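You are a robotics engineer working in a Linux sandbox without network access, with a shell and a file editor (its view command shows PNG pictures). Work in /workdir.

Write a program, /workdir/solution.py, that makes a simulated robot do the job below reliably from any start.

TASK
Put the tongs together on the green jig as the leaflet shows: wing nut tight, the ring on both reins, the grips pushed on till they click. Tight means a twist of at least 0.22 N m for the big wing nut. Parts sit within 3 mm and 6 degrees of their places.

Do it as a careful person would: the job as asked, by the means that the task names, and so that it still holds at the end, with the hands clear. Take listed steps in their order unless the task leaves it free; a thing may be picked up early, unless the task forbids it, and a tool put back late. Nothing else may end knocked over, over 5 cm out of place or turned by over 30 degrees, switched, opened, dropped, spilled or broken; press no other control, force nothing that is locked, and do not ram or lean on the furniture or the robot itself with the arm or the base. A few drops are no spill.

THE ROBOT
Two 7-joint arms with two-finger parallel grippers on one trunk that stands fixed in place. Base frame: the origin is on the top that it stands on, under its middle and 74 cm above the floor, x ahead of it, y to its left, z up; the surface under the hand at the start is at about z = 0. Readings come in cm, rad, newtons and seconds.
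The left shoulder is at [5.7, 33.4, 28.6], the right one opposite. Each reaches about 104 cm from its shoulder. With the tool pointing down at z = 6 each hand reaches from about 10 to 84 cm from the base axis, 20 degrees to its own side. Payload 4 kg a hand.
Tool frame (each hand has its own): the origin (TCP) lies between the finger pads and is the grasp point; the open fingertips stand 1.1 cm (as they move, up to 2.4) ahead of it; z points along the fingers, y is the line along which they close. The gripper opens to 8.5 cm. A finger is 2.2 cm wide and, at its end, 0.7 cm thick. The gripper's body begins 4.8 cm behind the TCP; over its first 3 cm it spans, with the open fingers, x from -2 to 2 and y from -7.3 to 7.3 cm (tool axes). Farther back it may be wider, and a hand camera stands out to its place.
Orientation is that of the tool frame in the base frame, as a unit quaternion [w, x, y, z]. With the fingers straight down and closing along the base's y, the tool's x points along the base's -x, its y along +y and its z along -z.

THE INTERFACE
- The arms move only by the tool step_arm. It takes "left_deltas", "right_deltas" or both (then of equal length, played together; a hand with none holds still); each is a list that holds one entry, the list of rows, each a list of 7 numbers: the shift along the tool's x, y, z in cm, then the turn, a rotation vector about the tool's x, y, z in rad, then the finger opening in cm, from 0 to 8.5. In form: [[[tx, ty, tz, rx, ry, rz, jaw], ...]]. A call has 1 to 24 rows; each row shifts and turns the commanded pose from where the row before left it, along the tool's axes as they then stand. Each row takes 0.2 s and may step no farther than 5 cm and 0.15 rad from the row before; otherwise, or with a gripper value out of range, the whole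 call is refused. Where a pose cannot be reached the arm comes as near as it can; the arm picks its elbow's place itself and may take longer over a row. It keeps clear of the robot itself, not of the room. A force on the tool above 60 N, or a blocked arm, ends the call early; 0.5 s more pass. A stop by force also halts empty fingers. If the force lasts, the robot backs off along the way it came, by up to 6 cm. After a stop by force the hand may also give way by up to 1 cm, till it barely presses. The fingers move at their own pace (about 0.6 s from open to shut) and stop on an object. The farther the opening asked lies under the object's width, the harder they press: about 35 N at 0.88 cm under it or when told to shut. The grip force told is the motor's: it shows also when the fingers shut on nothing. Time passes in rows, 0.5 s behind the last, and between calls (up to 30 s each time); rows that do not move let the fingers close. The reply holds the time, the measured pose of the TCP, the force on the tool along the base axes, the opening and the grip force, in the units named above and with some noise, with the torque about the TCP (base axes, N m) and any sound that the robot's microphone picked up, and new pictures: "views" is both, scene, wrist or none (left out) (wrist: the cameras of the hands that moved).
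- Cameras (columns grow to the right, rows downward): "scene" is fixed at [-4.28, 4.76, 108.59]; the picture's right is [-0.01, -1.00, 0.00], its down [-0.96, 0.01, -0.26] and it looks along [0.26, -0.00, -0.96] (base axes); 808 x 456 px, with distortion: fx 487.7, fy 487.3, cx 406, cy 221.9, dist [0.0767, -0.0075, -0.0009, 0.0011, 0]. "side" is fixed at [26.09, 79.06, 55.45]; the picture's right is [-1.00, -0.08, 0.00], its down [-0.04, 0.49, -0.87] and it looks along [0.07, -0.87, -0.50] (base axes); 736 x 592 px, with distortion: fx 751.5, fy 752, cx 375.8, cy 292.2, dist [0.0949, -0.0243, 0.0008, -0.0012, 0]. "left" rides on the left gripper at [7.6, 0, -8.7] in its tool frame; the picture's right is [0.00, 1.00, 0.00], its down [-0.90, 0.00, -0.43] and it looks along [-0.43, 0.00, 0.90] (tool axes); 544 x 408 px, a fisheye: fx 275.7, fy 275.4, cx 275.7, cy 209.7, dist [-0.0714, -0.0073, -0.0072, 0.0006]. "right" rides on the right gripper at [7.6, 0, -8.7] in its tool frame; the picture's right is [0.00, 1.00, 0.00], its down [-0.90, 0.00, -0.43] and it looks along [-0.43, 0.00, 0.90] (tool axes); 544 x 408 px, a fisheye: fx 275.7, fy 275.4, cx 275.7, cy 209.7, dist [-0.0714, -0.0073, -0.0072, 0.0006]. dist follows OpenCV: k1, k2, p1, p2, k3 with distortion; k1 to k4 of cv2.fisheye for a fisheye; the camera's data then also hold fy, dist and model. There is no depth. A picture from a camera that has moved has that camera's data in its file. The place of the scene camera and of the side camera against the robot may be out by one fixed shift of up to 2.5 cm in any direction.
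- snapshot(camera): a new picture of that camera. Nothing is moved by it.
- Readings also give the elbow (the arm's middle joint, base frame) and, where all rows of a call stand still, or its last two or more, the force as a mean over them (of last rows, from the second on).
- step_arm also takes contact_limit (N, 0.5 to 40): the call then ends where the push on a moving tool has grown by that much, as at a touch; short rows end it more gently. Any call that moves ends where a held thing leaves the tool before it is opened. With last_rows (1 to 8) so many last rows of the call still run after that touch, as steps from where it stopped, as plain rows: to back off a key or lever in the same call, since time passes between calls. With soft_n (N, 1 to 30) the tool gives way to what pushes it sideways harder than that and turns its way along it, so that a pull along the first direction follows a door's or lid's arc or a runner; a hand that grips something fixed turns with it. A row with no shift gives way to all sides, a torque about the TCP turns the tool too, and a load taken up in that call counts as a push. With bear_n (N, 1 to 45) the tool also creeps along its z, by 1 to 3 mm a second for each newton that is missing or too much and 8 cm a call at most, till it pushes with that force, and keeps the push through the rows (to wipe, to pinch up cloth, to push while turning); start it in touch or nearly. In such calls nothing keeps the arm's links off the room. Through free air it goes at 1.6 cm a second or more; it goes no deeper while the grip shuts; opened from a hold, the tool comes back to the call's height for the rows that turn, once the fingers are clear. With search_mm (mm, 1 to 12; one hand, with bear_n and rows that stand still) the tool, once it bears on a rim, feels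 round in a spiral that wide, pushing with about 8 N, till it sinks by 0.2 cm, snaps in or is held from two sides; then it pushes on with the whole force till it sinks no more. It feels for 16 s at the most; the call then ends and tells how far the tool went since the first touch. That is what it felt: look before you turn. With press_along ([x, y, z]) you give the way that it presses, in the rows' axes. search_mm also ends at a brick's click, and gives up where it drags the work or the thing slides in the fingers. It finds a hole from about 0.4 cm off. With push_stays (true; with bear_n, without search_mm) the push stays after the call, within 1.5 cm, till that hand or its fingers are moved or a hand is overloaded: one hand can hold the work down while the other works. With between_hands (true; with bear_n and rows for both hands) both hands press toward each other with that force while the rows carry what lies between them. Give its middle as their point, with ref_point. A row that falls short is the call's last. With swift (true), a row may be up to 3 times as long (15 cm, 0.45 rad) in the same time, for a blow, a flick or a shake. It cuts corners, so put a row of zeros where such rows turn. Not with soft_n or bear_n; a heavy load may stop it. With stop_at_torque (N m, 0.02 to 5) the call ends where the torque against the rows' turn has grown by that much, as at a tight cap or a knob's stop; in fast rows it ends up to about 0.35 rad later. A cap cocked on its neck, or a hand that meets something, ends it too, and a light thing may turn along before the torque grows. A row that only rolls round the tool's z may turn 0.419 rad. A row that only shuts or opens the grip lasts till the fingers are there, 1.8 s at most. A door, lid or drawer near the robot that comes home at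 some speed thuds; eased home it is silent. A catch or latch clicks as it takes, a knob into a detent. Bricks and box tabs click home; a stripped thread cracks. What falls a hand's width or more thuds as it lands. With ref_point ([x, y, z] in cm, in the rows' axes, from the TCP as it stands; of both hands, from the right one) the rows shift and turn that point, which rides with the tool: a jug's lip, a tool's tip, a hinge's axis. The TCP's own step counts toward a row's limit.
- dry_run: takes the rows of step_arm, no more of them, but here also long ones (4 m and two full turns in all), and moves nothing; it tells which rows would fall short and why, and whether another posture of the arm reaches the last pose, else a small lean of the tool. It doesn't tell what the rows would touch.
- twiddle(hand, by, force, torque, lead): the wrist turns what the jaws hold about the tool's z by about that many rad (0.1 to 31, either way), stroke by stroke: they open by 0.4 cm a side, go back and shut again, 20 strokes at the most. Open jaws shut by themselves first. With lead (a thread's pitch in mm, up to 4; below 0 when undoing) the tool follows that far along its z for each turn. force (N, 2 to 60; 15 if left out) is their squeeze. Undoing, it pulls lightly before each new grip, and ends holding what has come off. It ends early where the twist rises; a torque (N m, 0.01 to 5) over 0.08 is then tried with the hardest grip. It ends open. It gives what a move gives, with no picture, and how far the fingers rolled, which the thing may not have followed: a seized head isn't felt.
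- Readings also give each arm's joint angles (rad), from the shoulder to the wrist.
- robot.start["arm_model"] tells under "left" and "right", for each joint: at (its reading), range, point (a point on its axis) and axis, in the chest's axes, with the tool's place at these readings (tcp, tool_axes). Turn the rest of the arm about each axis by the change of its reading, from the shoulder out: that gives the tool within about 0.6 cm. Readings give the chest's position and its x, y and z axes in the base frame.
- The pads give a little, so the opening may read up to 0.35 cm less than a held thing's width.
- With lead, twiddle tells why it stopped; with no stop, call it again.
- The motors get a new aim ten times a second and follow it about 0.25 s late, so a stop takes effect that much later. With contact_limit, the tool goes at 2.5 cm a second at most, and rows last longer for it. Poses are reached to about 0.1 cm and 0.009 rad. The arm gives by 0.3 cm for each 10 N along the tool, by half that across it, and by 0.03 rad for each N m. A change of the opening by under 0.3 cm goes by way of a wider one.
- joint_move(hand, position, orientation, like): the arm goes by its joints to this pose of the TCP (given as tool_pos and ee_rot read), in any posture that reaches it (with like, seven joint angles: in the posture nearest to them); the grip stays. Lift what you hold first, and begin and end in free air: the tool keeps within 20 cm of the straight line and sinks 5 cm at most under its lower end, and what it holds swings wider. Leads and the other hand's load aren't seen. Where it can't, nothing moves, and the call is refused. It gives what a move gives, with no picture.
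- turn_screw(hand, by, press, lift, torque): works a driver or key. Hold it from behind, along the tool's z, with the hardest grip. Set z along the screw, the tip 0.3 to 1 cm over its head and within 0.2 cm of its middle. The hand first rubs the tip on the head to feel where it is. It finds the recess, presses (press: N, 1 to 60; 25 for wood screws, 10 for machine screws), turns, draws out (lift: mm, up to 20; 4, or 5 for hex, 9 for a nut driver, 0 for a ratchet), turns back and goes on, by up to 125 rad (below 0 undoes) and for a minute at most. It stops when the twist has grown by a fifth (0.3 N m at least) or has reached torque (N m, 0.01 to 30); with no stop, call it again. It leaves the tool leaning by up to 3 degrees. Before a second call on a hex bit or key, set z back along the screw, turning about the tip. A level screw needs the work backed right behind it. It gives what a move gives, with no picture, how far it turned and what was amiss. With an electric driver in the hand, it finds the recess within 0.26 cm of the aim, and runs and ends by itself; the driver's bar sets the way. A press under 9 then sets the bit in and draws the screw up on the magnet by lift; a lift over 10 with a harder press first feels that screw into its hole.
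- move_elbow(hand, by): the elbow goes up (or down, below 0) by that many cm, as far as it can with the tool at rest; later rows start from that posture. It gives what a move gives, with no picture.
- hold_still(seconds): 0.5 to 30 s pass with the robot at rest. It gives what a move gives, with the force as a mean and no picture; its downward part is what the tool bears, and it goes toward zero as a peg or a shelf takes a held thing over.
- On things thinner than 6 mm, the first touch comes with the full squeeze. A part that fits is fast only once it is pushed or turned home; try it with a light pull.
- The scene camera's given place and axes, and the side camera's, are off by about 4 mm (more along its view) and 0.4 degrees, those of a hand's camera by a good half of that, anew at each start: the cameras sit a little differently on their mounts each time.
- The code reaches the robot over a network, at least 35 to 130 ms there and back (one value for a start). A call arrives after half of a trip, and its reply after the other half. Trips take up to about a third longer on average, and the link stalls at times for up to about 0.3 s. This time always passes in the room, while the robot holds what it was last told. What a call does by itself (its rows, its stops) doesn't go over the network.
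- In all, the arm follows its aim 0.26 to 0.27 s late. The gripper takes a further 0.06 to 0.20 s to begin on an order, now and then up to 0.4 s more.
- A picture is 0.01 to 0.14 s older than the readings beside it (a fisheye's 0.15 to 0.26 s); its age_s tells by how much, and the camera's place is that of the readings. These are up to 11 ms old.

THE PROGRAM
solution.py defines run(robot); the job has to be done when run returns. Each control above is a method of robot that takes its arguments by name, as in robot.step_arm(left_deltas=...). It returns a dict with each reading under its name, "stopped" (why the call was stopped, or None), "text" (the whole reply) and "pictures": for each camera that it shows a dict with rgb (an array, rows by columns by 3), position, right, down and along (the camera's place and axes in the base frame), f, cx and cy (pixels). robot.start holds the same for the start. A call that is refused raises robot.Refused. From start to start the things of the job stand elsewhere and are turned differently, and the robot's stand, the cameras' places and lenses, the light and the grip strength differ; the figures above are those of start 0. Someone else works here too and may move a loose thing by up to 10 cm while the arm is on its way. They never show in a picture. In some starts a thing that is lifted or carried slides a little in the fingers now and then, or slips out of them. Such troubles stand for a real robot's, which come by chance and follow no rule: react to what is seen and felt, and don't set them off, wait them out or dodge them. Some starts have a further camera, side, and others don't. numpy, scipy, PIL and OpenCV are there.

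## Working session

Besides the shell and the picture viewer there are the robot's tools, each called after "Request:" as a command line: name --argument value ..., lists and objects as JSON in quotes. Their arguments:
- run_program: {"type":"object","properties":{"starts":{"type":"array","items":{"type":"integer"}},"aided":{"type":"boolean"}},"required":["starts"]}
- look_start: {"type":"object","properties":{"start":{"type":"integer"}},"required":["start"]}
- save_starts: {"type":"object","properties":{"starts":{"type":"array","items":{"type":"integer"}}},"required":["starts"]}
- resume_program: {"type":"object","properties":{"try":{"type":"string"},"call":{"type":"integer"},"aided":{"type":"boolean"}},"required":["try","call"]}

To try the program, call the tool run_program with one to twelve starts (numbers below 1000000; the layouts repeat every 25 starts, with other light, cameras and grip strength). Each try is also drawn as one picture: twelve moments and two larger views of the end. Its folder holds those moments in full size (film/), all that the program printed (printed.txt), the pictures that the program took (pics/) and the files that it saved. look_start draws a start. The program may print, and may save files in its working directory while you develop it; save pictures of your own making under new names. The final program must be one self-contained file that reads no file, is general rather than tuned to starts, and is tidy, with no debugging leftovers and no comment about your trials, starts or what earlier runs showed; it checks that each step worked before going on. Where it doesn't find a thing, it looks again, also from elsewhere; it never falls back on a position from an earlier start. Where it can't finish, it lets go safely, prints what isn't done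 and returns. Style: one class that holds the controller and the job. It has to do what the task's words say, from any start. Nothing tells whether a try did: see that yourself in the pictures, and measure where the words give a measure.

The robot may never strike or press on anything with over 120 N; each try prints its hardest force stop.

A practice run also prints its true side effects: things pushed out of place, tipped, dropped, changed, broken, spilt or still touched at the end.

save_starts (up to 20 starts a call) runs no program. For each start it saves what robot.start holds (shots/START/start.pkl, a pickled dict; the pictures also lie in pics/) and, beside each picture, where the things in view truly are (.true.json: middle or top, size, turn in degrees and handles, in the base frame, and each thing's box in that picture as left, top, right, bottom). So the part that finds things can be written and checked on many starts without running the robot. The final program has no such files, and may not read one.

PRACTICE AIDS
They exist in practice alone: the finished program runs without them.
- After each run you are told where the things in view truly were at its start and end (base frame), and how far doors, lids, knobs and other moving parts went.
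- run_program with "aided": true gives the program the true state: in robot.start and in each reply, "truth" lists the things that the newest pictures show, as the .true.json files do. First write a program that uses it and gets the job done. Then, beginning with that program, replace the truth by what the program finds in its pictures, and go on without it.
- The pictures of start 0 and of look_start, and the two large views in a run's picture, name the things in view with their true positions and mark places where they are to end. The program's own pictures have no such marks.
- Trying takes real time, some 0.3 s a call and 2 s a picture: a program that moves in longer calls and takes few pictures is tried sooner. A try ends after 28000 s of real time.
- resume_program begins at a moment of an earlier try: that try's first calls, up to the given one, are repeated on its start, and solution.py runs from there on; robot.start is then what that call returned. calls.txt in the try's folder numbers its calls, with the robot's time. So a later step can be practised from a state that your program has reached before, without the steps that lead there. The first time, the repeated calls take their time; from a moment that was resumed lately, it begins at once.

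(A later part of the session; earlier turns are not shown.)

```bash
cd /workdir; cat src/b_arm.py src/c_see.py
```

```text
class TongsJob:
    """The controller of both arms and the steps of the job. A setback is raised as a RuntimeError."""

    def __init__(self, robot):
        self.robot, self.reading = robot, robot.start
        self.arms = {side: self.read_arm(side) for side in ("right", "left")}
        self.places, self.mountings, self.table_colours = {}, {}, {}
        self.mounted, self.fallen, self.missing = [], set(), set()

    # ------------------------------------------------------------------------------------------ the arms

    def read_arm(self, side):
        model, chest = self.reading["arm_model"][side], pose(self.reading["chest position"])
        chest[:3, :3] = np.transpose(self.reading["chest axes"])
        home = pose(model["tcp"])
        home[:3, :3] = Rotation.from_matrix(np.transpose(model["tool_axes"])).as_matrix()
        axes, points = np.array(model["axis"]) @ chest[:3, :3].T, moved(chest, np.array(model["point"]))
        shoulder, sign = np.array([*points[0, :2], points[1, 2]]), 1 if side == "left" else -1
        arm = Record(side=side, sign=sign, zero=np.array(model["at"]), home=chest @ home, points=points,
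                     axes=axes / norm(axes, axis=1)[:, None], limits=np.array(model["range"]), shoulder=shoulder,
                     base=shape([(lathe([(0, 5), (35, 6.5)], shoulder[:2], 8), None)], spacing=1.0),
                     wrist=np.array([0, 0, moved(inv(chest @ home), points[5])[2]]),
                     parking=level((35, 43 * sign, 30), PI) @ FLIP, postures={},
                     jaw=round(min(self.reading[side + "_gripper_width"], 8.5), 1), load=None)
        arm.aim = self.tool(arm)
        return arm

    def sense(self, arm, name):
        return np.array(self.reading[f"{arm.side}_{name}"], float)

    def tool(self, arm):
        """The measured pose of the TCP."""
        frame = pose(self.sense(arm, "tool_pos"))
        frame[:3, :3] = Rotation.from_quat(np.roll(self.sense(arm, "ee_rot"), -1)).as_matrix()
        return frame

    def hand(self, arm):
        return hand_shape(round(float(np.clip(self.sense(arm, "gripper_width"), 0, 8.5)), 1))

    def held(self, arm):
        return self.tool(arm) @ inv(arm.load.grasp)

    @staticmethod
    def linkage(arm, joints):
        """The tool's pose and the points and axes of the joints at these joint angles."""
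        frame, points, axes = np.eye(4), [], []
        for point, axis, angle in zip(arm.points, arm.axes, joints - arm.zero):
            points.append(moved(frame, point))
            axes.append(frame[:3, :3] @ axis)
            step = pose(turn=axis * angle)
            step[:3, 3] = point - step[:3, :3] @ point
            frame = frame @ step
        return frame @ arm.home, np.array(points), np.array(axes)

    def solve(self, arm, frame, swing):
        """Joint angles for a tool pose, with the elbow swung outward by this angle; None if there are none."""
        way = moved(frame, arm.wrist) - arm.shoulder
        across = np.cross(UP, way)
        across = moved(pose(turn=-swing * arm.sign * way / norm(way)), across / norm(across))
        joints = np.array([-arm.sign * np.arctan2(way[1], way[0]), 0.7, 0, 1.7, 0, 0.8, 0])
        tool, _, axes = self.linkage(arm, joints)
        joints[6] = turn_of(inv(tool) @ frame)[2] * np.sign(axes[6] @ tool[:3, 2])
        for _ in range(30):
            tool, points, axes = self.linkage(arm, joints)
            error = np.r_[(frame - tool)[:3, 3] / 30, turn_of(frame @ inv(tool)), (arm.shoulder - points[3]) @ across / 30]
            if np.abs(error).max() < 1e-3:
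                return (joints + PI) % (2 * PI) - PI
            slopes = np.vstack([np.cross(axes, tool[:3, 3] - points).T / 30, axes.T,
                                np.cross(axes, points[3] - points) @ across / 30 * (np.arange(7) < 3)])
            change = slopes.T @ np.linalg.solve(slopes @ slopes.T + 1e-3 * np.eye(7), error)
            joints = joints + change * min(1, 0.5 / np.abs(change).max())
        return None

    def posture(self, arm, frame):
        """The handiest joint angles for a tool pose and their cost, which is infinite out of reach."""
        key = (frame.round(2) + 0.0).tobytes()
        if key not in arm.postures:
            best, reach = Record(joints=None, cost=np.inf), norm(moved(frame, arm.wrist) - arm.shoulder)
            for swing in (0.25, 0, 0.5, -0.25, 0.75) if 25 < reach < 71.5 else ():
                joints = self.solve(arm, frame, swing) if abs(swing - 0.25) < best.cost else None
                if joints is not None:
                    slack = np.minimum(joints - arm.limits[:, 0], arm.limits[:, 1] - joints)
                    cost = abs(swing - 0.25) + 6 * np.maximum((0.5, 0.2, 0.4, 0.2, 0.4, 0.3, 0.5) - slack, 0).sum()
                    if (slack > (0.1, 0.1, 0.1, 0.04, 0.1, 0.1, 0.2)).all() and cost < best.cost:
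                        best = Record(joints=joints, cost=cost)
            arm.postures[key] = Record(joints=best.joints, cost=best.cost + max(reach - 62, 0) / 5)
        return arm.postures[key]

    # ------------------------------------------------------------------------------------------ moving

    def order(self, arm, control, yielding=False, **arguments):
        """Make a call that moves an arm. Only a `yielding` one may be stopped or end off its aim."""
        self.reading = getattr(self.robot, control)(**arguments)
        stopped, astray = self.reading["stopped"], apart(self.tool(arm), arm.aim)[0] > 0.7
        if stopped or astray or "bear_n" in arguments:
            arm.aim = self.tool(arm)
        if arm.load and ("left the tool" in (stopped or "")
                         or self.sense(arm, "gripper_width") < max(arm.load.width - 0.6, arm.load.width / 2)):
            name = arm.load.name
            self.let_go(arm)
            self.places[name] = level(self.places[name][:3, 3] * (1, 1, 0))
            self.fallen.add(name)
            self.missing.add(name)
            raise RuntimeError(f"the {name} has left the fingers")
        if (stopped or astray) and not yielding:
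            raise RuntimeError(f"the {arm.side} hand did not get where it was sent ({stopped})")
        return bool(stopped)

    def step(self, arm, shifts, **options):
        """Play rows of shifts and turns; they are rounded as the robot rounds them, without adding up errors."""
        grain = np.repeat((0.01, 0.0001), 3)
        shifts = np.diff(np.round(np.cumsum(shifts, axis=0) / grain), axis=0, prepend=0) * grain
        rows = [[*shift, float(arm.jaw)] for shift in shifts.tolist()]
        return self.order(arm, "step_arm", bool(set(options) - {"views"}), **{arm.side + "_deltas": [rows]}, **options)

    def move(self, arm, frame, pace=2.0, **options):
        """Take the tool straight to a pose, `pace` cm a row; tells whether a touch ended the way early."""
        shift, turn = (inv(arm.aim) @ frame)[:3, 3], turn_of(inv(arm.aim) @ frame)
        count = int(max(norm(shift) / pace, norm(turn) / 0.12)) + 1
        if count > 24:
            halfway = arm.aim @ pose(shift / 2, turn / 2)
            return self.move(arm, halfway, pace, **options) or self.move(arm, frame, pace, **options)
        arm.aim = frame
        return self.step(arm, [np.r_[moved(pose(turn=-turn * row / count), shift), turn] / count
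                               for row in range(count)], **options)

    def roll(self, arm, angle, **options):
        """Turn the tool about its own axis; a short turn is followed by a pause, for a steady reading."""
        count = int(abs(angle) / 0.33) + 1
        arm.aim = arm.aim @ pose(turn=angle * UP)
        self.step(arm, [(0, 0, 0, 0, 0, angle / count)] * count + [np.zeros(6)] * 3 * (count == 1), **options)

    def set_jaw(self, arm, opening):
        arm.jaw = opening
        self.step(arm, np.zeros((2, 6)))

    def overhead(self, frame, load=None):
        """A tool pose raised till the hand and its load are above the work."""
        bottom = lowest(hand_shape(0.0), frame)
        if load:
            bottom = min(bottom, lowest(SHAPES[load.name], frame @ inv(load.grasp)))
        return raised(frame, max(SAFE_HEIGHT - bottom, 0))

    def rise(self, arm):
        top = self.overhead(arm.aim, arm.load)
        if apart(top, arm.aim)[0] > 0.6:
            self.move(arm, top, pace=1.5)

    def obstacles(self, places, but=(), arm=None):
        """What a hand has to keep away from, as (shape, pose, margin)."""
        things = [(SHAPES[name], frame, 1.0 * (name == "leaflet")) for name, frame in places.items() if name not in but]
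        things += [(TRUNK, np.eye(4), 0.7)] + [(other.base, np.eye(4), 1.5) for other in self.arms.values()]
        return things + [(hand_shape(8.5), other.parking, 4.0) for other in self.arms.values() if arm and other is not arm]

    def way_is_free(self, arm, stations):
        """Whether the hand and its load stay clear while the joints go through these angles."""
        things = self.obstacles(self.places, arm=arm)
        for start, end in zip(stations, stations[1:]):
            for joints in np.linspace(start, end, int(np.abs(end - start).max() / 0.1) + 3)[1:-1]:
                tool = self.linkage(arm, joints)[0]
                movers = [(self.hand(arm), tool)]
                movers += [(SHAPES[arm.load.name], tool @ inv(arm.load.grasp))] if arm.load else []
                if any(lowest(*mover) < SAFE_HEIGHT - 2.5 or clearance(*mover, things) < 0.6 for mover in movers):
                    return False
        return True

    def travel(self, arm, frame):
        """Go up, and by the joints to a pose in free air. The other arm makes room first."""
        for other in self.arms.values():
            if other is not arm and frame is not arm.parking:
                self.park(other)
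        self.rise(arm)
        if arm.aim is frame:
            return
        start, hub = arm.aim, level((36, 20 * arm.sign, 30), PI) @ FLIP
        for route in ([], [raised(frame, 6)], [raised(start, 6), raised(frame, 6)], [hub], [raised(start, 12), hub],
                      [raised(start, 12), hub, raised(frame, 12)]):
            stations = [self.posture(arm, station).joints for station in [*route, frame]]
            if all(joints is not None for joints in stations) and self.way_is_free(
                    arm, [self.sense(arm, "joint angles"), *stations]):
                for arm.aim, joints in zip([*route, frame], stations):
                    self.order(arm, "joint_move", hand=arm.side, position=arm.aim[:3, 3].tolist(),
                               orientation=np.roll(Rotation.from_matrix(arm.aim[:3, :3]).as_quat(), 1).tolist(),
                               like=joints.tolist())
                return
        raise RuntimeError(f"the {arm.side} hand has no free way")

    def park(self, arm):
        if apart(arm.aim, arm.parking)[0] > 1:
            self.travel(arm, arm.parking)

    # ------------------------------------------------------------------------------------------ seeing

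    def robot_bodies(self, camera):
        """The parts of the robot, as things that hide the table from a camera."""
        margin = 0.5 if camera in (*self.arms, *self.mountings) else 2.0
        bodies = [(TRUNK, np.eye(4), margin)]
        for arm in self.arms.values():
            bodies += [(arm.base, np.eye(4), margin),
                       (self.hand(arm), self.tool(arm), 0.1 if camera == arm.side else margin)]
            if camera != arm.side:
                points = self.linkage(arm, self.sense(arm, "joint angles"))[1]
                ball = lathe([(-5, 2.5), (-2.5, 5), (2.5, 5), (5, 2.5)], sides=6)
                limbs = [(np.vstack([ball + a, ball + b]), None)
                         for a, b in ((arm.shoulder, points[3]), (points[3], points[5]))]
                bodies.append((shape(limbs, spacing=50), np.eye(4), margin))
        return bodies

    def bodies(self, but=(), margin=0.0):
        return [(SHAPES[name], frame, margin) for name, frame in self.places.items() if name not in but]

    def look(self, arm):
        """The view of a hand's camera, placed by the readings of that hand."""
        self.step(arm, np.zeros((2, 6)), views="wrist")
        picture = self.reading["pictures"][arm.side]
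        return self.develop(arm.side, {**picture, "position": moved(self.tool(arm), CAMERA_PLACE)})

    def overview(self):
        """The view of the scene camera, with both arms out of the way."""
        for arm in self.arms.values():
            self.park(arm)
        return self.develop("scene", self.robot.snapshot(camera="scene")["pictures"]["scene"])

    def develop(self, camera, picture):
        """Turn a picture into a view: its geometry, what hides parts of it, and its colour classes."""
        given = pose(picture["position"])
        given[:3, :3] = Rotation.from_matrix(np.c_[picture["right"], picture["down"], picture["along"]]).as_matrix()
        rgb = picture["rgb"].astype(np.float32)
        view = Record(name=camera, rgb=rgb, given=given, camera=given @ self.mountings.get(camera, np.eye(4)),
                      focal=np.array([picture["f"], picture["fy"]]), centre=np.array([picture["cx"], picture["cy"]]),
                      lens=np.array(picture["dist"]), fisheye=picture["model"] == "fisheye",
                      robot=self.robot_bodies(camera),
                      tones=np.dstack([rgb.mean(2), 2.5 * (rgb[..., 0] - rgb[..., 1]), 2 * (rgb[..., 0] - rgb[..., 2])]))
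        spots = np.mgrid[4:62:1.5, -55:55:1.5, 0:1].reshape(3, -1).T
        pixels = project(view, spots)
        spots, pixels = spots[in_picture(view, pixels)], pixels[in_picture(view, pixels)]
        bare = ~hidden(spots, view.camera[:3, 3], view.robot + self.bodies(margin=0.5))
        if bare.sum() > 40:
            nearness = norm(spots[bare] - view.camera[:3, 3], axis=1) ** -2.0
            chosen = np.random.default_rng(0).choice(pixels[bare], 600, p=nearness / nearness.sum())
            self.table_colours[camera] = np.median(lookup(rgb, chosen[None])[0], axis=0)
        view.shares = colour_shares(rgb, self.table_colours.get(camera, np.median(rgb, axis=(0, 1))))
        return view

    def proposals(self, view, name, lying, centre, reach, count=3):
        """Likely poses of a thing that lies as in the pose `lying`, by its colours, within reach of a centre."""
        thing = SHAPES[name]
        cell, eye = thing.cell, view.camera[:3, 3]
        low = np.maximum(np.subtract(centre[:2], reach), WORKTOP[0])
        size = np.ceil((np.minimum(np.add(centre[:2], reach), WORKTOP[1]) - low) / cell).astype(int)
        if size.min() < 1:
            return []
        border = int(thing.radius / cell) + 8
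        grid = np.moveaxis(np.indices(size + 2 * border), 0, -1) * cell + low - border * cell
        samples, layers = plan_view(thing, lying), {}
        sparse = np.insert(grid[::3, ::3], 2, max(lying[2, 3], 0.5) + 0.5, axis=2)
        cover = view.robot + self.bodies((name,), 0.15 if view.fisheye else 0.4)
        free = in_picture(view, project(view, sparse))
        free[free] = ~hidden(sparse[free], eye, cover)
        free = cv2.resize(free.astype(np.float32), None, fx=3, fy=3)[1:, 1:]
        free = cv2.copyMakeBorder(free, 0, 1, 0, 1, cv2.BORDER_REPLICATE)[:grid.shape[0], :grid.shape[1]]
        keys = [(round((spot[2] + lying[2, 3]) / cell / 2) * cell * 2, colour) for spot, colour, _ in samples]
        for height, colour in set(keys):
            pixels = project(view, np.insert(grid, 2, height, axis=2))
            known = in_picture(view, pixels) * free
            layers[height, colour] = lookup(view.shares[colour], pixels) * known + np.float32(0.2) * (1 - known)
        extent = max(norm(spot[:2]) for spot, _, _ in samples)
        first, last = thing.yaws if lying[2, 2] > 0.99 else (0, 2 * PI)
        yaws = np.linspace(first, last, int((last - first) * extent / cell / 3) + 1, endpoint=False)
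        best, best_yaw = np.full(size, -1, np.float32), np.zeros(size)
        for yaw in yaws:
            score = np.zeros(size, np.float32)
            steps = np.round(moved(level((0, 0, 0), yaw), np.array([s[0] for s in samples])) / cell).astype(int) + border
            for (i, j, _), key, (_, _, weight) in zip(steps, keys, samples):
                score += np.float32(weight) * layers[key][i:i + size[0], j:j + size[1]]
            best_yaw[score > best] = yaw
            best = np.maximum(best, score)
        found = []
        for _ in range(count):
            i, j = np.unravel_index(best.argmax(), best.shape)
            found.append((float(best[i, j]), level([*(low + cell * np.array([i, j])), 0], best_yaw[i, j]) @ lying))
            best[max(i - 6, 0):i + 7, max(j - 6, 0):j + 7] = -1
        return found

    def fit(self, views, name, frame, freedom=ON_TABLE, axes=None, mounting=None, slack=0.5):
        """Refine a thing's pose by its edges; `freedom` is the expected spread along and about `axes`.

        The edges may be `slack` cm off at first. With `mounting`, a spread of the same kind, the camera's
        seat on its mount is refined as well.
        """
        thing = SHAPES[name]
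        axes = pose(frame[:3, 3]) if axes is None else axes
        spread = np.r_[freedom, np.zeros(6) if mounting is None else mounting]
        free, seat = spread > 0, inv(views[0].given) @ views[0].camera

        def unpack(values):
            change = np.zeros(12)
            change[free] = values * spread[free]
            return axes @ pose(change[:3], change[3:6]) @ inv(axes) @ frame, seat @ pose(change[6:9], change[9:])

        def misfit(values, traces):
            placed, seated = unpack(values)
            errors = np.concatenate([
                t.weight * ((project(view, moved(placed, t.points), view.camera if mounting is None
                                     else view.given @ seated) - t.pixels) * t.across).sum(1) for view, t in traces])
            return np.r_[np.sign(errors) * scale * np.sqrt(np.log1p((errors / scale) ** 2)), 0.7 * values]

        values, others = np.zeros(free.sum()), self.bodies((name,), -0.05)
        widest = max(slack * view.focal[0] / apart(view.camera, frame)[0] for view in views)
        reaches = [reach for reach in (19, 13, 9) if reach < 1.2 * widest] + [6, 4, 2.5, 2]
        for step, reach in enumerate([*reaches, 2.5]):
            placed, seated = unpack(values)
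            if mounting is not None:
                self.mountings[views[0].name] = seated
                for view in views:
                    view.camera = view.given @ seated
            traces = [(view, trace(view, thing, placed, view.robot + others, reach)) for view in views]
            traces, scale = [pair for pair in traces if pair[1]], reach / 4
            if not traces:
                return Record(pose=frame, quality=0.0, support=0.0, contrast=0.0, seen=0.0)
            if step < len(reaches) and free.any():
                values = least_squares(misfit, values, args=(traces,), max_nfev=8).x
        support, contrast, seen = np.mean([(t.support, t.contrast, t.seen) for _, t in traces], axis=0)
        return Record(pose=placed, quality=0.7 * support + 0.3 * contrast, support=support, contrast=contrast, seen=seen)

    def freedom(self, name):
        return ANYHOW if name in self.fallen else ON_TABLE

    def spot(self, view, name, centre=(0, 0), reach=np.inf):
        """The best sighting of a thing in a view, within reach of a centre."""
        attitudes = [pose((0, 0, PARTS[name].rests if name in PARTS else 0))]
        if name in self.fallen:
            attitudes = [raised(pose(turn=turn), -lowest(SHAPES[name], pose(turn=turn)))
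                         for turn in [(0, 0, 0), *TOPPLED.get(name, [])]]
        proposals = [proposal for lying in attitudes for proposal in self.proposals(view, name, lying, centre, reach)]
        sightings = [self.fit([view], name, frame, self.freedom(name))
                     for score, frame in proposals if score > max(score for score, _ in proposals) - 0.2]
        return max(sightings, key=lambda found: found.quality * min(found.seen / 0.3, 1), default=UNSEEN)

    def note(self, name, frame):
        """Keep a thing's place; a tong half that lies on the rest also tells where the rest is."""
        self.places[name] = frame
        if name in ON_REST and name not in self.fallen:
            self.places["rest"] = frame @ inv(ON_REST[name])

    def lookouts(self):
        """Views of the table from the hands, at their parking places and then from elsewhere."""
        for x, y in ((35, 43), (38, 18), (22, 14), (46, 34)):
            for arm in self.arms.values():
                self.travel(arm, level((x, y * arm.sign, 30), PI) @ FLIP)
                yield self.look(arm)

    def find(self, name, views):
        """Look for a thing in these views, and from elsewhere if it is in none of them."""
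        holder = PARTS[name].holder if name in PARTS and name not in self.fallen else None
        where = (self.places[holder][:3, 3], SHAPES[holder].radius) if holder in self.places else ()
        best = UNSEEN
        for count, view in enumerate(chain(views, self.lookouts()), 1):
            found = self.spot(view, name, *where)
            best = found if found.quality > best.quality and found.seen > 0.25 else best
            if best.quality > CERTAIN or (best.quality > LIKELY and count >= len(views)):
                return self.note(name, best.pose)
        raise RuntimeError(f"the {name} is nowhere to be seen")

    def track(self, view, name, thorough):
        """Bring a thing's place up to date from a close view; tells whether it was seen."""
        best = self.fit([view], name, self.places[name], self.freedom(name), slack=1.0)
        for reach, enough in ((2, 1.0 if thorough else CERTAIN), (13, CERTAIN)):
            if best.quality < enough and (thorough or best.seen > 0.5):
                best = max(best, self.spot(view, name, self.places[name][:3, 3], reach), key=lambda found: found.quality)
        if best.quality > LIKELY and best.seen > 0.25:
            self.note(name, best.pose)
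        return best.quality > LIKELY and best.seen > 0.25

    def viewpoints(self, name):
        """Arms and tool poses that give a close view of a part, the handiest first and then from other sides."""
        point = moved(self.places[name], PARTS[name].holds[0].point)
        things, options = self.obstacles(self.places), []
        for arm, yaw, tilt in product(self.arms.values(), np.arange(8) * PI / 4, TILTS[[0, 3, 4]]):
            tool = self.overhead(level(point, yaw) @ FLIP @ pose(turn=(0, tilt, 0)) @ pose((0, 0, -10)))
            cost = self.posture(arm, tool).cost + 3 * abs(tilt) + norm(point - arm.shoulder) / 15
            if cost < np.inf and clearance(hand_shape(8.5), tool, things) > 1.5:
                blind = hidden(point[None] + UP / 2, moved(tool, CAMERA_PLACE), self.bodies((name,)))[0]
                options.append(Record(cost=cost + 5 * blind + overhang(tool), arm=arm, tool=tool))
        while options:
            best = min(options, key=lambda option: option.cost)
            yield best.arm, best.tool
            options = [option for option in options if apart(option.tool, best.tool)[1] > 1.2]

    def inspect(self, name):
        """Take a close look at a part and at what is near it, wherever it may have got to."""
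        for _ in range(2):
            for arm, tool in islice(self.viewpoints(name), 2):
                self.travel(arm, tool)
                self.set_jaw(arm, 8.5)
                view, before = self.look(arm), self.places[name]
                if self.track(view, name, thorough=True):
                    for other, frame in list(self.places.items()):
                        if other not in (name, "jig", "rest", *self.mounted) and gap_between(
                                SHAPES[name], self.places[name], SHAPES[other], frame, 9) < 9:
                            self.track(view, other, thorough=False)
                    if apart(before, self.places[name])[0] < 4:
                        return
                    break
            else:
                self.find(name, [self.overview()])

    def calibrate(self, arm):
        """Find how a hand's camera sits on its mount, and where exactly the jig is, from views all round it."""
        views = []
        for along, height, yaw in ((8, 20, -PI / 2), (-1, 12, -PI / 2), (-2, 12, 0), (12, 13, PI / 2), (13, 12, PI)):
            tool = self.places["jig"] @ level((along, 0, height), yaw) @ FLIP
            if self.posture(arm, tool).cost < np.inf:
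                self.travel(arm, tool)
                views.append(self.look(arm))
        rough = self.spot(views[0], "jig", self.places["jig"][:3, 3], 6).pose
        found = self.fit(views, "jig", rough, mounting=HAND_MOUNT, slack=1.0)
        if found.quality < LIKELY:
            raise RuntimeError(f"the {arm.side} camera does not show the jig")
        self.places["jig"] = found.pose
```

```bash
cd /workdir; cat src/d_plan.py src/e_job.py
```

```text
    # ------------------------------------------------------------------------------------------ planning

    def seats(self, name):
        """The poses in which a part may be put on the jig."""
        part = PARTS[name]
        rolls = [0, PI] if name == "ring" else [0]
        return [self.places["jig"] @ level(part.seat, 2 * PI * count / part.yaws) @ pose(turn=(roll, 0, 0))
                for count, roll in product(range(part.yaws), rolls)]

    def entry(self, name, seat):
        return pose(self.places["jig"][:3, :3] @ PARTS[name].entry) @ seat

    @staticmethod
    def grasps(name, frame, mounting):
        """Ways to take a part from where it lies: the hold and the tool's pose in the part's frame."""
        for hold, side, tilt in product(PARTS[name].holds, (1, -1), TILTS):
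            point, across = moved(frame, hold.point), side * frame[:3, :3] @ hold.across
            if abs(across[2]) < 0.25 and (hold.mounts or not mounting):
                down = (across[2] * across - UP) / np.sqrt(1 - across[2] ** 2)
                tool = pose(point)
                tool[:3, :3] = np.c_[np.cross(across, down), across, down]
                room = point[2] - min(0.15, point[2] / 3) - abs(across[2]) * (hold.width / 2 + 0.7)
                aside = 0 if room - 1.1 * abs(np.sin(tilt)) > hold.depth * np.cos(tilt) else np.clip(tilt, -0.6, 0.6)
                depth = min(hold.depth, (room - (1.1 - abs(aside)) * abs(np.sin(tilt))) / np.cos(tilt))
                tool = tool @ pose(turn=(0, tilt, 0)) @ pose((aside, 0, depth - fingertip(hold.width)))
                if depth > -0.1:
                    yield Record(name=name, grasp=inv(frame) @ tool, width=hold.width, opening=hold.opening,
                                 cost=hold.cost + 3 * abs(tilt) + hold.depth - depth)

    def effort(self, arm, tools, openings, things):
        """How awkward it is to come down to these tool poses; infinite where that cannot be done."""
        top = self.overhead(tools[0])
        if min(lowest(hand_shape(opening), tools[0]) for opening in openings) < 0 or tools[0][2, 2] > -0.45:
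            return np.inf
        cost = max(self.posture(arm, tool).cost for tool in (*tools, top)) + overhang(top)
        for tool, height, opening in product(tools, (0, 2, 5), openings):
            if cost < np.inf and (height == 0 or opening == openings[0]):
                gap = clearance(hand_shape(opening), raised(tool, height), things)
                cost += 4 * max(0.4 - gap, 0) if gap > 0.08 else np.inf
        return cost

    def plan(self, name, places, goals=None, enough=0.3):
        """The easiest way to bring a part to its seat, or else to one of these goals; None if there is none."""
        part, frame, mounting = PARTS[name], places[name], goals is None
        others = {side: self.obstacles(places, (name,), arm) for side, arm in self.arms.items()}
        loose = [thing for thing in self.obstacles(places, (name,)) if clearance(SHAPES[name], frame, [thing]) > 0.1]
        if min(clearance(SHAPES[name], raised(frame, height), loose) for height in np.arange(1, 9, 0.7)) < -0.1:
            return None
        best, efforts = Record(cost=np.inf), {}

        def delivery(arm, load, goal):
            tools = [raised(goal, part.drop) @ load.grasp] + ([self.entry(name, goal) @ load.grasp] if mounting else [])
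            key = (arm.side, load.width, (tools[0].round(2) + 0.0).tobytes())
            if key not in efforts:
                efforts[key] = self.effort(arm, tools, (round(load.width + 0.7, 1), load.width), others[arm.side])
                efforts[key] += 3 * np.arccos(min(-tools[0][2, 2], 1))
                if mounting and name == "wing nut" and efforts[key] < np.inf and not self.can_wind(arm, tools[0]):
                    efforts[key] = np.inf
            return efforts[key]

        for load, arm in product(sorted(self.grasps(name, frame, mounting), key=lambda load: load.cost),
                                 self.arms.values()):
            tool = frame @ load.grasp
            cost = load.cost + 0.2 * apart(arm.aim, tool)[1] + 0.5 * (arm.aim is arm.parking)
            if cost + enough < best.cost and cost + self.posture(arm, tool).cost + enough < best.cost:
                cost += self.effort(arm, [tool], (load.opening, load.width), others[arm.side])
                if cost < np.inf and gap_between(hand_shape(load.opening), tool, SHAPES[name], frame, 1) > 0.15:
                    for goal in sorted(goals or self.seats(name), key=lambda goal: apart(goal, frame)[1]):
                        total = cost + 0.1 * apart(goal, frame)[1]
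                        if total + enough < best.cost and total + delivery(arm, load, goal) < best.cost:
                            best = Record(cost=total + delivery(arm, load, goal), arm=arm, load=load, goal=goal)
        return best if best.cost < np.inf else None

    def can_wind(self, arm, tool):
        """Whether the hand stands upright and has half a turn to go from this pose."""
        joints = self.posture(arm, tool).joints
        way = np.sign(self.linkage(arm, joints)[2][6] @ tool[:3, 2])
        return tool[2, 2] < -0.997 and arm.limits[6, 0] + 0.3 < joints[6] + way * PI < arm.limits[6, 1] - 0.3

    def foreseen(self, name):
        """The places of all things as they will be when it is this part's turn."""
        earlier = list(PARTS)[:list(PARTS).index(name)]
        return {**self.places, **{other: self.seats(other)[0] for other in earlier if other not in self.mounted}}

    def plan_detour(self, name):
        """A way to set a part down at a free place from which it can be mounted; None if there is none."""
        frame, future = self.places[name], self.foreseen(name)
        things = self.obstacles(self.places, (name,)) + [(SHAPES[other], self.seats(other)[0], 0) for other in PARTS]
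        attitudes = [np.eye(4)] + ([pose(-frame[:3, 3]) @ frame] if frame[2, 2] < 0.9 else [])
        spots = [spot for spot in product(range(22, 55, 4), range(-42, 43, 4))
                 if all(norm(spot - arm.shoulder[:2]) > 28 for arm in self.arms.values())]
        spots.sort(key=lambda spot: norm(spot - frame[:2, 3]) + norm(spot - self.places["jig"][:2, 3]))
        for room, attitude in product((5, 2.5), attitudes):
            attitude = raised(attitude, -lowest(SHAPES[name], attitude))
            choices = ([goal for goal in (level((*spot, 0), yaw) @ attitude for yaw in np.arange(4) * PI / 2)
                        if min(gap_between(SHAPES[name], goal, thing, place, room + margin) - margin
                               for thing, place, margin in things) > room - 0.01] for spot in spots)
            for goals in islice(filter(None, choices), 0, 24, 3):
                goals = [goal for goal in goals if self.plan(name, {**future, name: goal}, enough=20)]
                plan = self.plan(name, self.places, goals) if goals else None
                if plan:
                    return plan
        return None

    # ------------------------------------------------------------------------------------------ handling

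    def pick(self, plan):
        arm, load, name = plan.arm, plan.load, plan.load.name
        tool = self.places[name] @ load.grasp
        self.travel(arm, self.overhead(tool))
        arm.jaw = load.opening
        top = -lowest(SHAPES[name], FLIP @ self.places[name])
        hover = max(top + 1.2 - lowest(hand_shape(load.opening), tool), 2)
        self.approach(arm, raised(tool, hover))
        found = self.fit([self.look(arm)], name, self.places[name], self.freedom(name))
        if found.quality < LIKELY or apart(found.pose, self.places[name])[0] > 0.7:
            raise RuntimeError(f"the {name} is no longer where it was")
        self.places[name] = found.pose
        tool = found.pose @ load.grasp
        self.move(arm, raised(tool, hover))
        if self.move(arm, tool, pace=0.35, contact_limit=5) and apart(arm.aim, tool)[0] > 0.3:
            raise RuntimeError(f"the fingers meet something beside the {name}")
        self.set_jaw(arm, max(load.width - 1.2, 0))
        if abs(self.sense(arm, "gripper_width") - load.width) > 0.3:
            self.set_jaw(arm, load.opening)
            raise RuntimeError(f"the fingers do not hold the {name} as planned")
        load.source = self.fit([self.look(arm)], name, self.places.pop(name), CLAMPED, slack=0.2).pose
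        self.fallen.discard(name)
        load.grasp, arm.load = inv(load.source) @ self.tool(arm), load
        self.move(arm, raised(arm.aim, 1.5), pace=0.5)
        self.rise(arm)
        self.check_hold(arm)

    def approach(self, arm, frame):
        if self.move(arm, frame, pace=0.5, contact_limit=6):
            raise RuntimeError(f"something is in the way of the {arm.side} hand")

    def check_hold(self, arm):
        """Look how the load sits between the fingers, where it may have slid down or turned."""
        view, name = self.look(arm), arm.load.name
        tool, frame = self.tool(arm), self.held(arm)
        pads = level(moved(tool, 1.7 * UP), np.arctan2(-tool[0, 1], tool[1, 1]))
        best = self.fit([view], name, frame, FIXED)
        needed = best.quality + 0.06
        for slide, turn in product((0, 0.4, 0.8), (0, -0.15, 0.15)):
            start = pads @ pose(-slide * UP, (0, turn, 0)) @ inv(pads) @ frame
            found = self.fit([view], name, start, IN_HAND, pads, slack=0.3)
            if found.quality > needed:
                best, needed = found, found.quality + 0.03
            elif best.quality > LIKELY and slide == turn == 0:
                break
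        arm.load.grasp = inv(best.pose) @ tool

    def present(self, arm, frame):
        """Carry the load to a pose, and correct for how it sits in the hand by then."""
        self.travel(arm, self.overhead(frame @ arm.load.grasp, arm.load))
        self.approach(arm, frame @ arm.load.grasp)
        self.check_hold(arm)

    def let_go(self, arm, opening=None):
        load, self.places[arm.load.name], arm.load = arm.load, self.held(arm), None
        self.set_jaw(arm, opening or round(load.width + 0.7, 1))

    def set_down(self, arm, frame):
        self.present(arm, raised(frame, 1.5))
        self.move(arm, raised(frame, -0.4) @ arm.load.grasp, pace=0.2, contact_limit=3)
        name = arm.load.name
        self.let_go(arm)
        self.places[name] = frame
        self.rise(arm)

    def insert(self, arm, seat):
        """Bring the load from its entry into its seat, trying round about where it meets an edge."""
        name, part = arm.load.name, PARTS[arm.load.name]
        entry = self.entry(name, seat)
        back = (entry - seat)[:3, 3] / norm(part.entry)
        sideways = self.places["jig"][:3, 1]

        def short():
            fingers = lowest(SHAPES[name], self.held(arm)) - lowest(self.hand(arm), self.tool(arm)) if part.drop else 0
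            return (self.held(arm) - seat)[:3, 3] @ back - np.clip(fingers, 0, part.drop) > 0.22

        for across, up in NUDGES:
            self.present(arm, entry)
            nudge = across * sideways + up * np.cross(back, sideways)
            self.move(arm, pose(nudge) @ entry @ arm.load.grasp)
            self.move(arm, pose(nudge - part.beyond * back) @ seat @ arm.load.grasp, pace=0.2, contact_limit=part.force)
            for _ in range(2):
                if part.feel and short():
                    self.step(arm, np.zeros((2, 6)), bear_n=part.force + 1, search_mm=4,
                              press_along=(-back @ arm.aim[:3, :3]).tolist())
            if not short() and ("grip" not in name or self.has_clicked(arm, back)):
                return
            self.move(arm, pose(back * ((entry - self.held(arm))[:3, 3] @ back)) @ arm.aim, pace=0.5)
        raise RuntimeError(f"the {name} does not go into its place")

    def has_clicked(self, arm, back):
        """Whether the held grip was heard to click, or else withstands a light pull."""
        if self.reading.get("heard"):
            return True
        start = arm.aim
        fast = self.move(arm, pose(0.8 * back) @ start, pace=0.1, contact_limit=self.sense(arm, "force") @ back + 6)
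        return fast and apart(arm.aim, start)[0] < 0.4

    def wind(self, arm):
        """Run the held nut down the bolt by half turns, till it takes the wanted torque."""
        load, start = arm.load, arm.aim.copy()
        start[:3, 3] = moved(self.places["jig"], (NUT_DOWN + 0.4 + fingertip(load.width)) * UP)
        self.roll(arm, PI, bear_n=3)
        for _ in range(120):
            turned = (turn_of(inv(start) @ arm.aim)[2] + 1) % (2 * PI) - 1
            twist = self.sense(arm, "ft_torque")[2]
            if twist > NUT_TORQUE:
                return
            if turned < PI - 0.03:
                self.roll(arm, min(PI - turned, PI if twist < 0.12 else 0.1), stop_at_torque=0.3)
            else:
                self.let_go(arm, 6.0)
                self.roll(arm, -turned)
                self.move(arm, start)
                arm.load = load
                self.set_jaw(arm, 0.0)
        raise RuntimeError("the wing nut does not get tight")

    def confirm(self, arm, name, seat):
        """Look whether a part that was let go sits in its place, if need be from other sides too."""
        self.places[name] = seat
        for arm, tool in islice(chain([(arm, arm.aim)], self.viewpoints(name)), 4):
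            self.travel(arm, tool)
            self.set_jaw(arm, 8.5)
            found = self.fit([self.look(arm)], name, seat, IN_SEAT)
            distance, angle = apart(found.pose, seat)
            if found.quality > PLAUSIBLE and distance < 0.45 and angle < 6 * DEGREE:
                return
        self.fallen.add(name)
        self.missing.add(name)
        raise RuntimeError(f"the {name} does not sit in its place")

    # ------------------------------------------------------------------------------------------ the steps

    def survey(self):
        """Find the jig, set all cameras true on it, and find everything else."""
        scene = self.overview()
        for name in ("leaflet", "jig"):
            self.find(name, [scene])
        rough = self.places["jig"]
        for arm in self.arms.values():
            self.calibrate(arm)
        self.mountings["scene"] = inv(scene.given) @ pose((self.places["jig"] - rough)[:3, 3]) @ scene.given
        views = [self.overview(), *map(self.look, self.arms.values())]
        self.fit(views[:1], "jig", self.places["jig"], FIXED, mounting=SCENE_MOUNT)
        for name in ("leaflet", "lower half", "upper half", "first grip", "second grip", "peg board",
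                     "brass washer", "steel washer", "ring", "bolt", "wing nut"):
            self.find(name, views)

    def set_aside(self, name):
        plan = self.plan_detour(name)
        if plan is None:
            raise RuntimeError(f"there is no way to take the {name}")
        self.pick(plan)
        self.set_down(plan.arm, plan.goal)

    def keep_at_hand(self, name):
        """Move a part away early if the tongs are going to cover it."""
        if self.plan(name, self.foreseen(name), enough=20) is None:
            self.inspect(name)
            self.set_aside(name)

    def mount(self, name):
        self.inspect(name)
        plan = self.plan(name, self.places)
        if plan is None:
            self.set_aside(name)
            self.inspect(name)
            plan = self.plan(name, self.places)
        if plan is None:
            raise RuntimeError(f"there is no way to bring the {name} to its place")
        arm, seat = plan.arm, plan.goal
        self.pick(plan)
        self.insert(arm, seat)
        if name == "wing nut":
            self.wind(arm)
            seat = self.held(arm)
            seat[:3, 3] = moved(self.places["jig"], NUT_DOWN * UP)
        self.let_go(arm, 3.0 if name == "wing nut" else None)
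        self.rise(arm)
        self.confirm(arm, name, seat)
        self.mounted.append(name)

    def recover(self):
        """Put back what a hand still holds, and get both hands clear of the work."""
        for arm in self.arms.values():
            if arm.load:
                self.set_down(arm, arm.load.source)
            self.rise(arm)
        for name in list(self.missing):
            self.inspect(name)
            self.missing.remove(name)

    def attempt(self, step, *arguments, tries=6):
        for remaining in reversed(range(tries)):
            try:
                self.recover()
                return step(*arguments)
            except (RuntimeError, self.robot.Refused) as setback:
                if not remaining:
                    raise
                print(f"Trying again: {setback}.")

    def run(self):
        try:
            self.attempt(self.survey, tries=2)
            for name in ("wing nut", "ring", "first grip", "second grip"):
                self.attempt(self.keep_at_hand, name)
            for name in PARTS:
                self.attempt(self.mount, name)
            print("The tongs are put together.")
        except (RuntimeError, self.robot.Refused) as setback:
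            print(f"Giving up: {setback}. Not in place: {', '.join(name for name in PARTS if name not in self.mounted)}.")
        self.recover()
        for arm in self.arms.values():
            self.park(arm)


def run(robot):
    TongsJob(robot).run()
```

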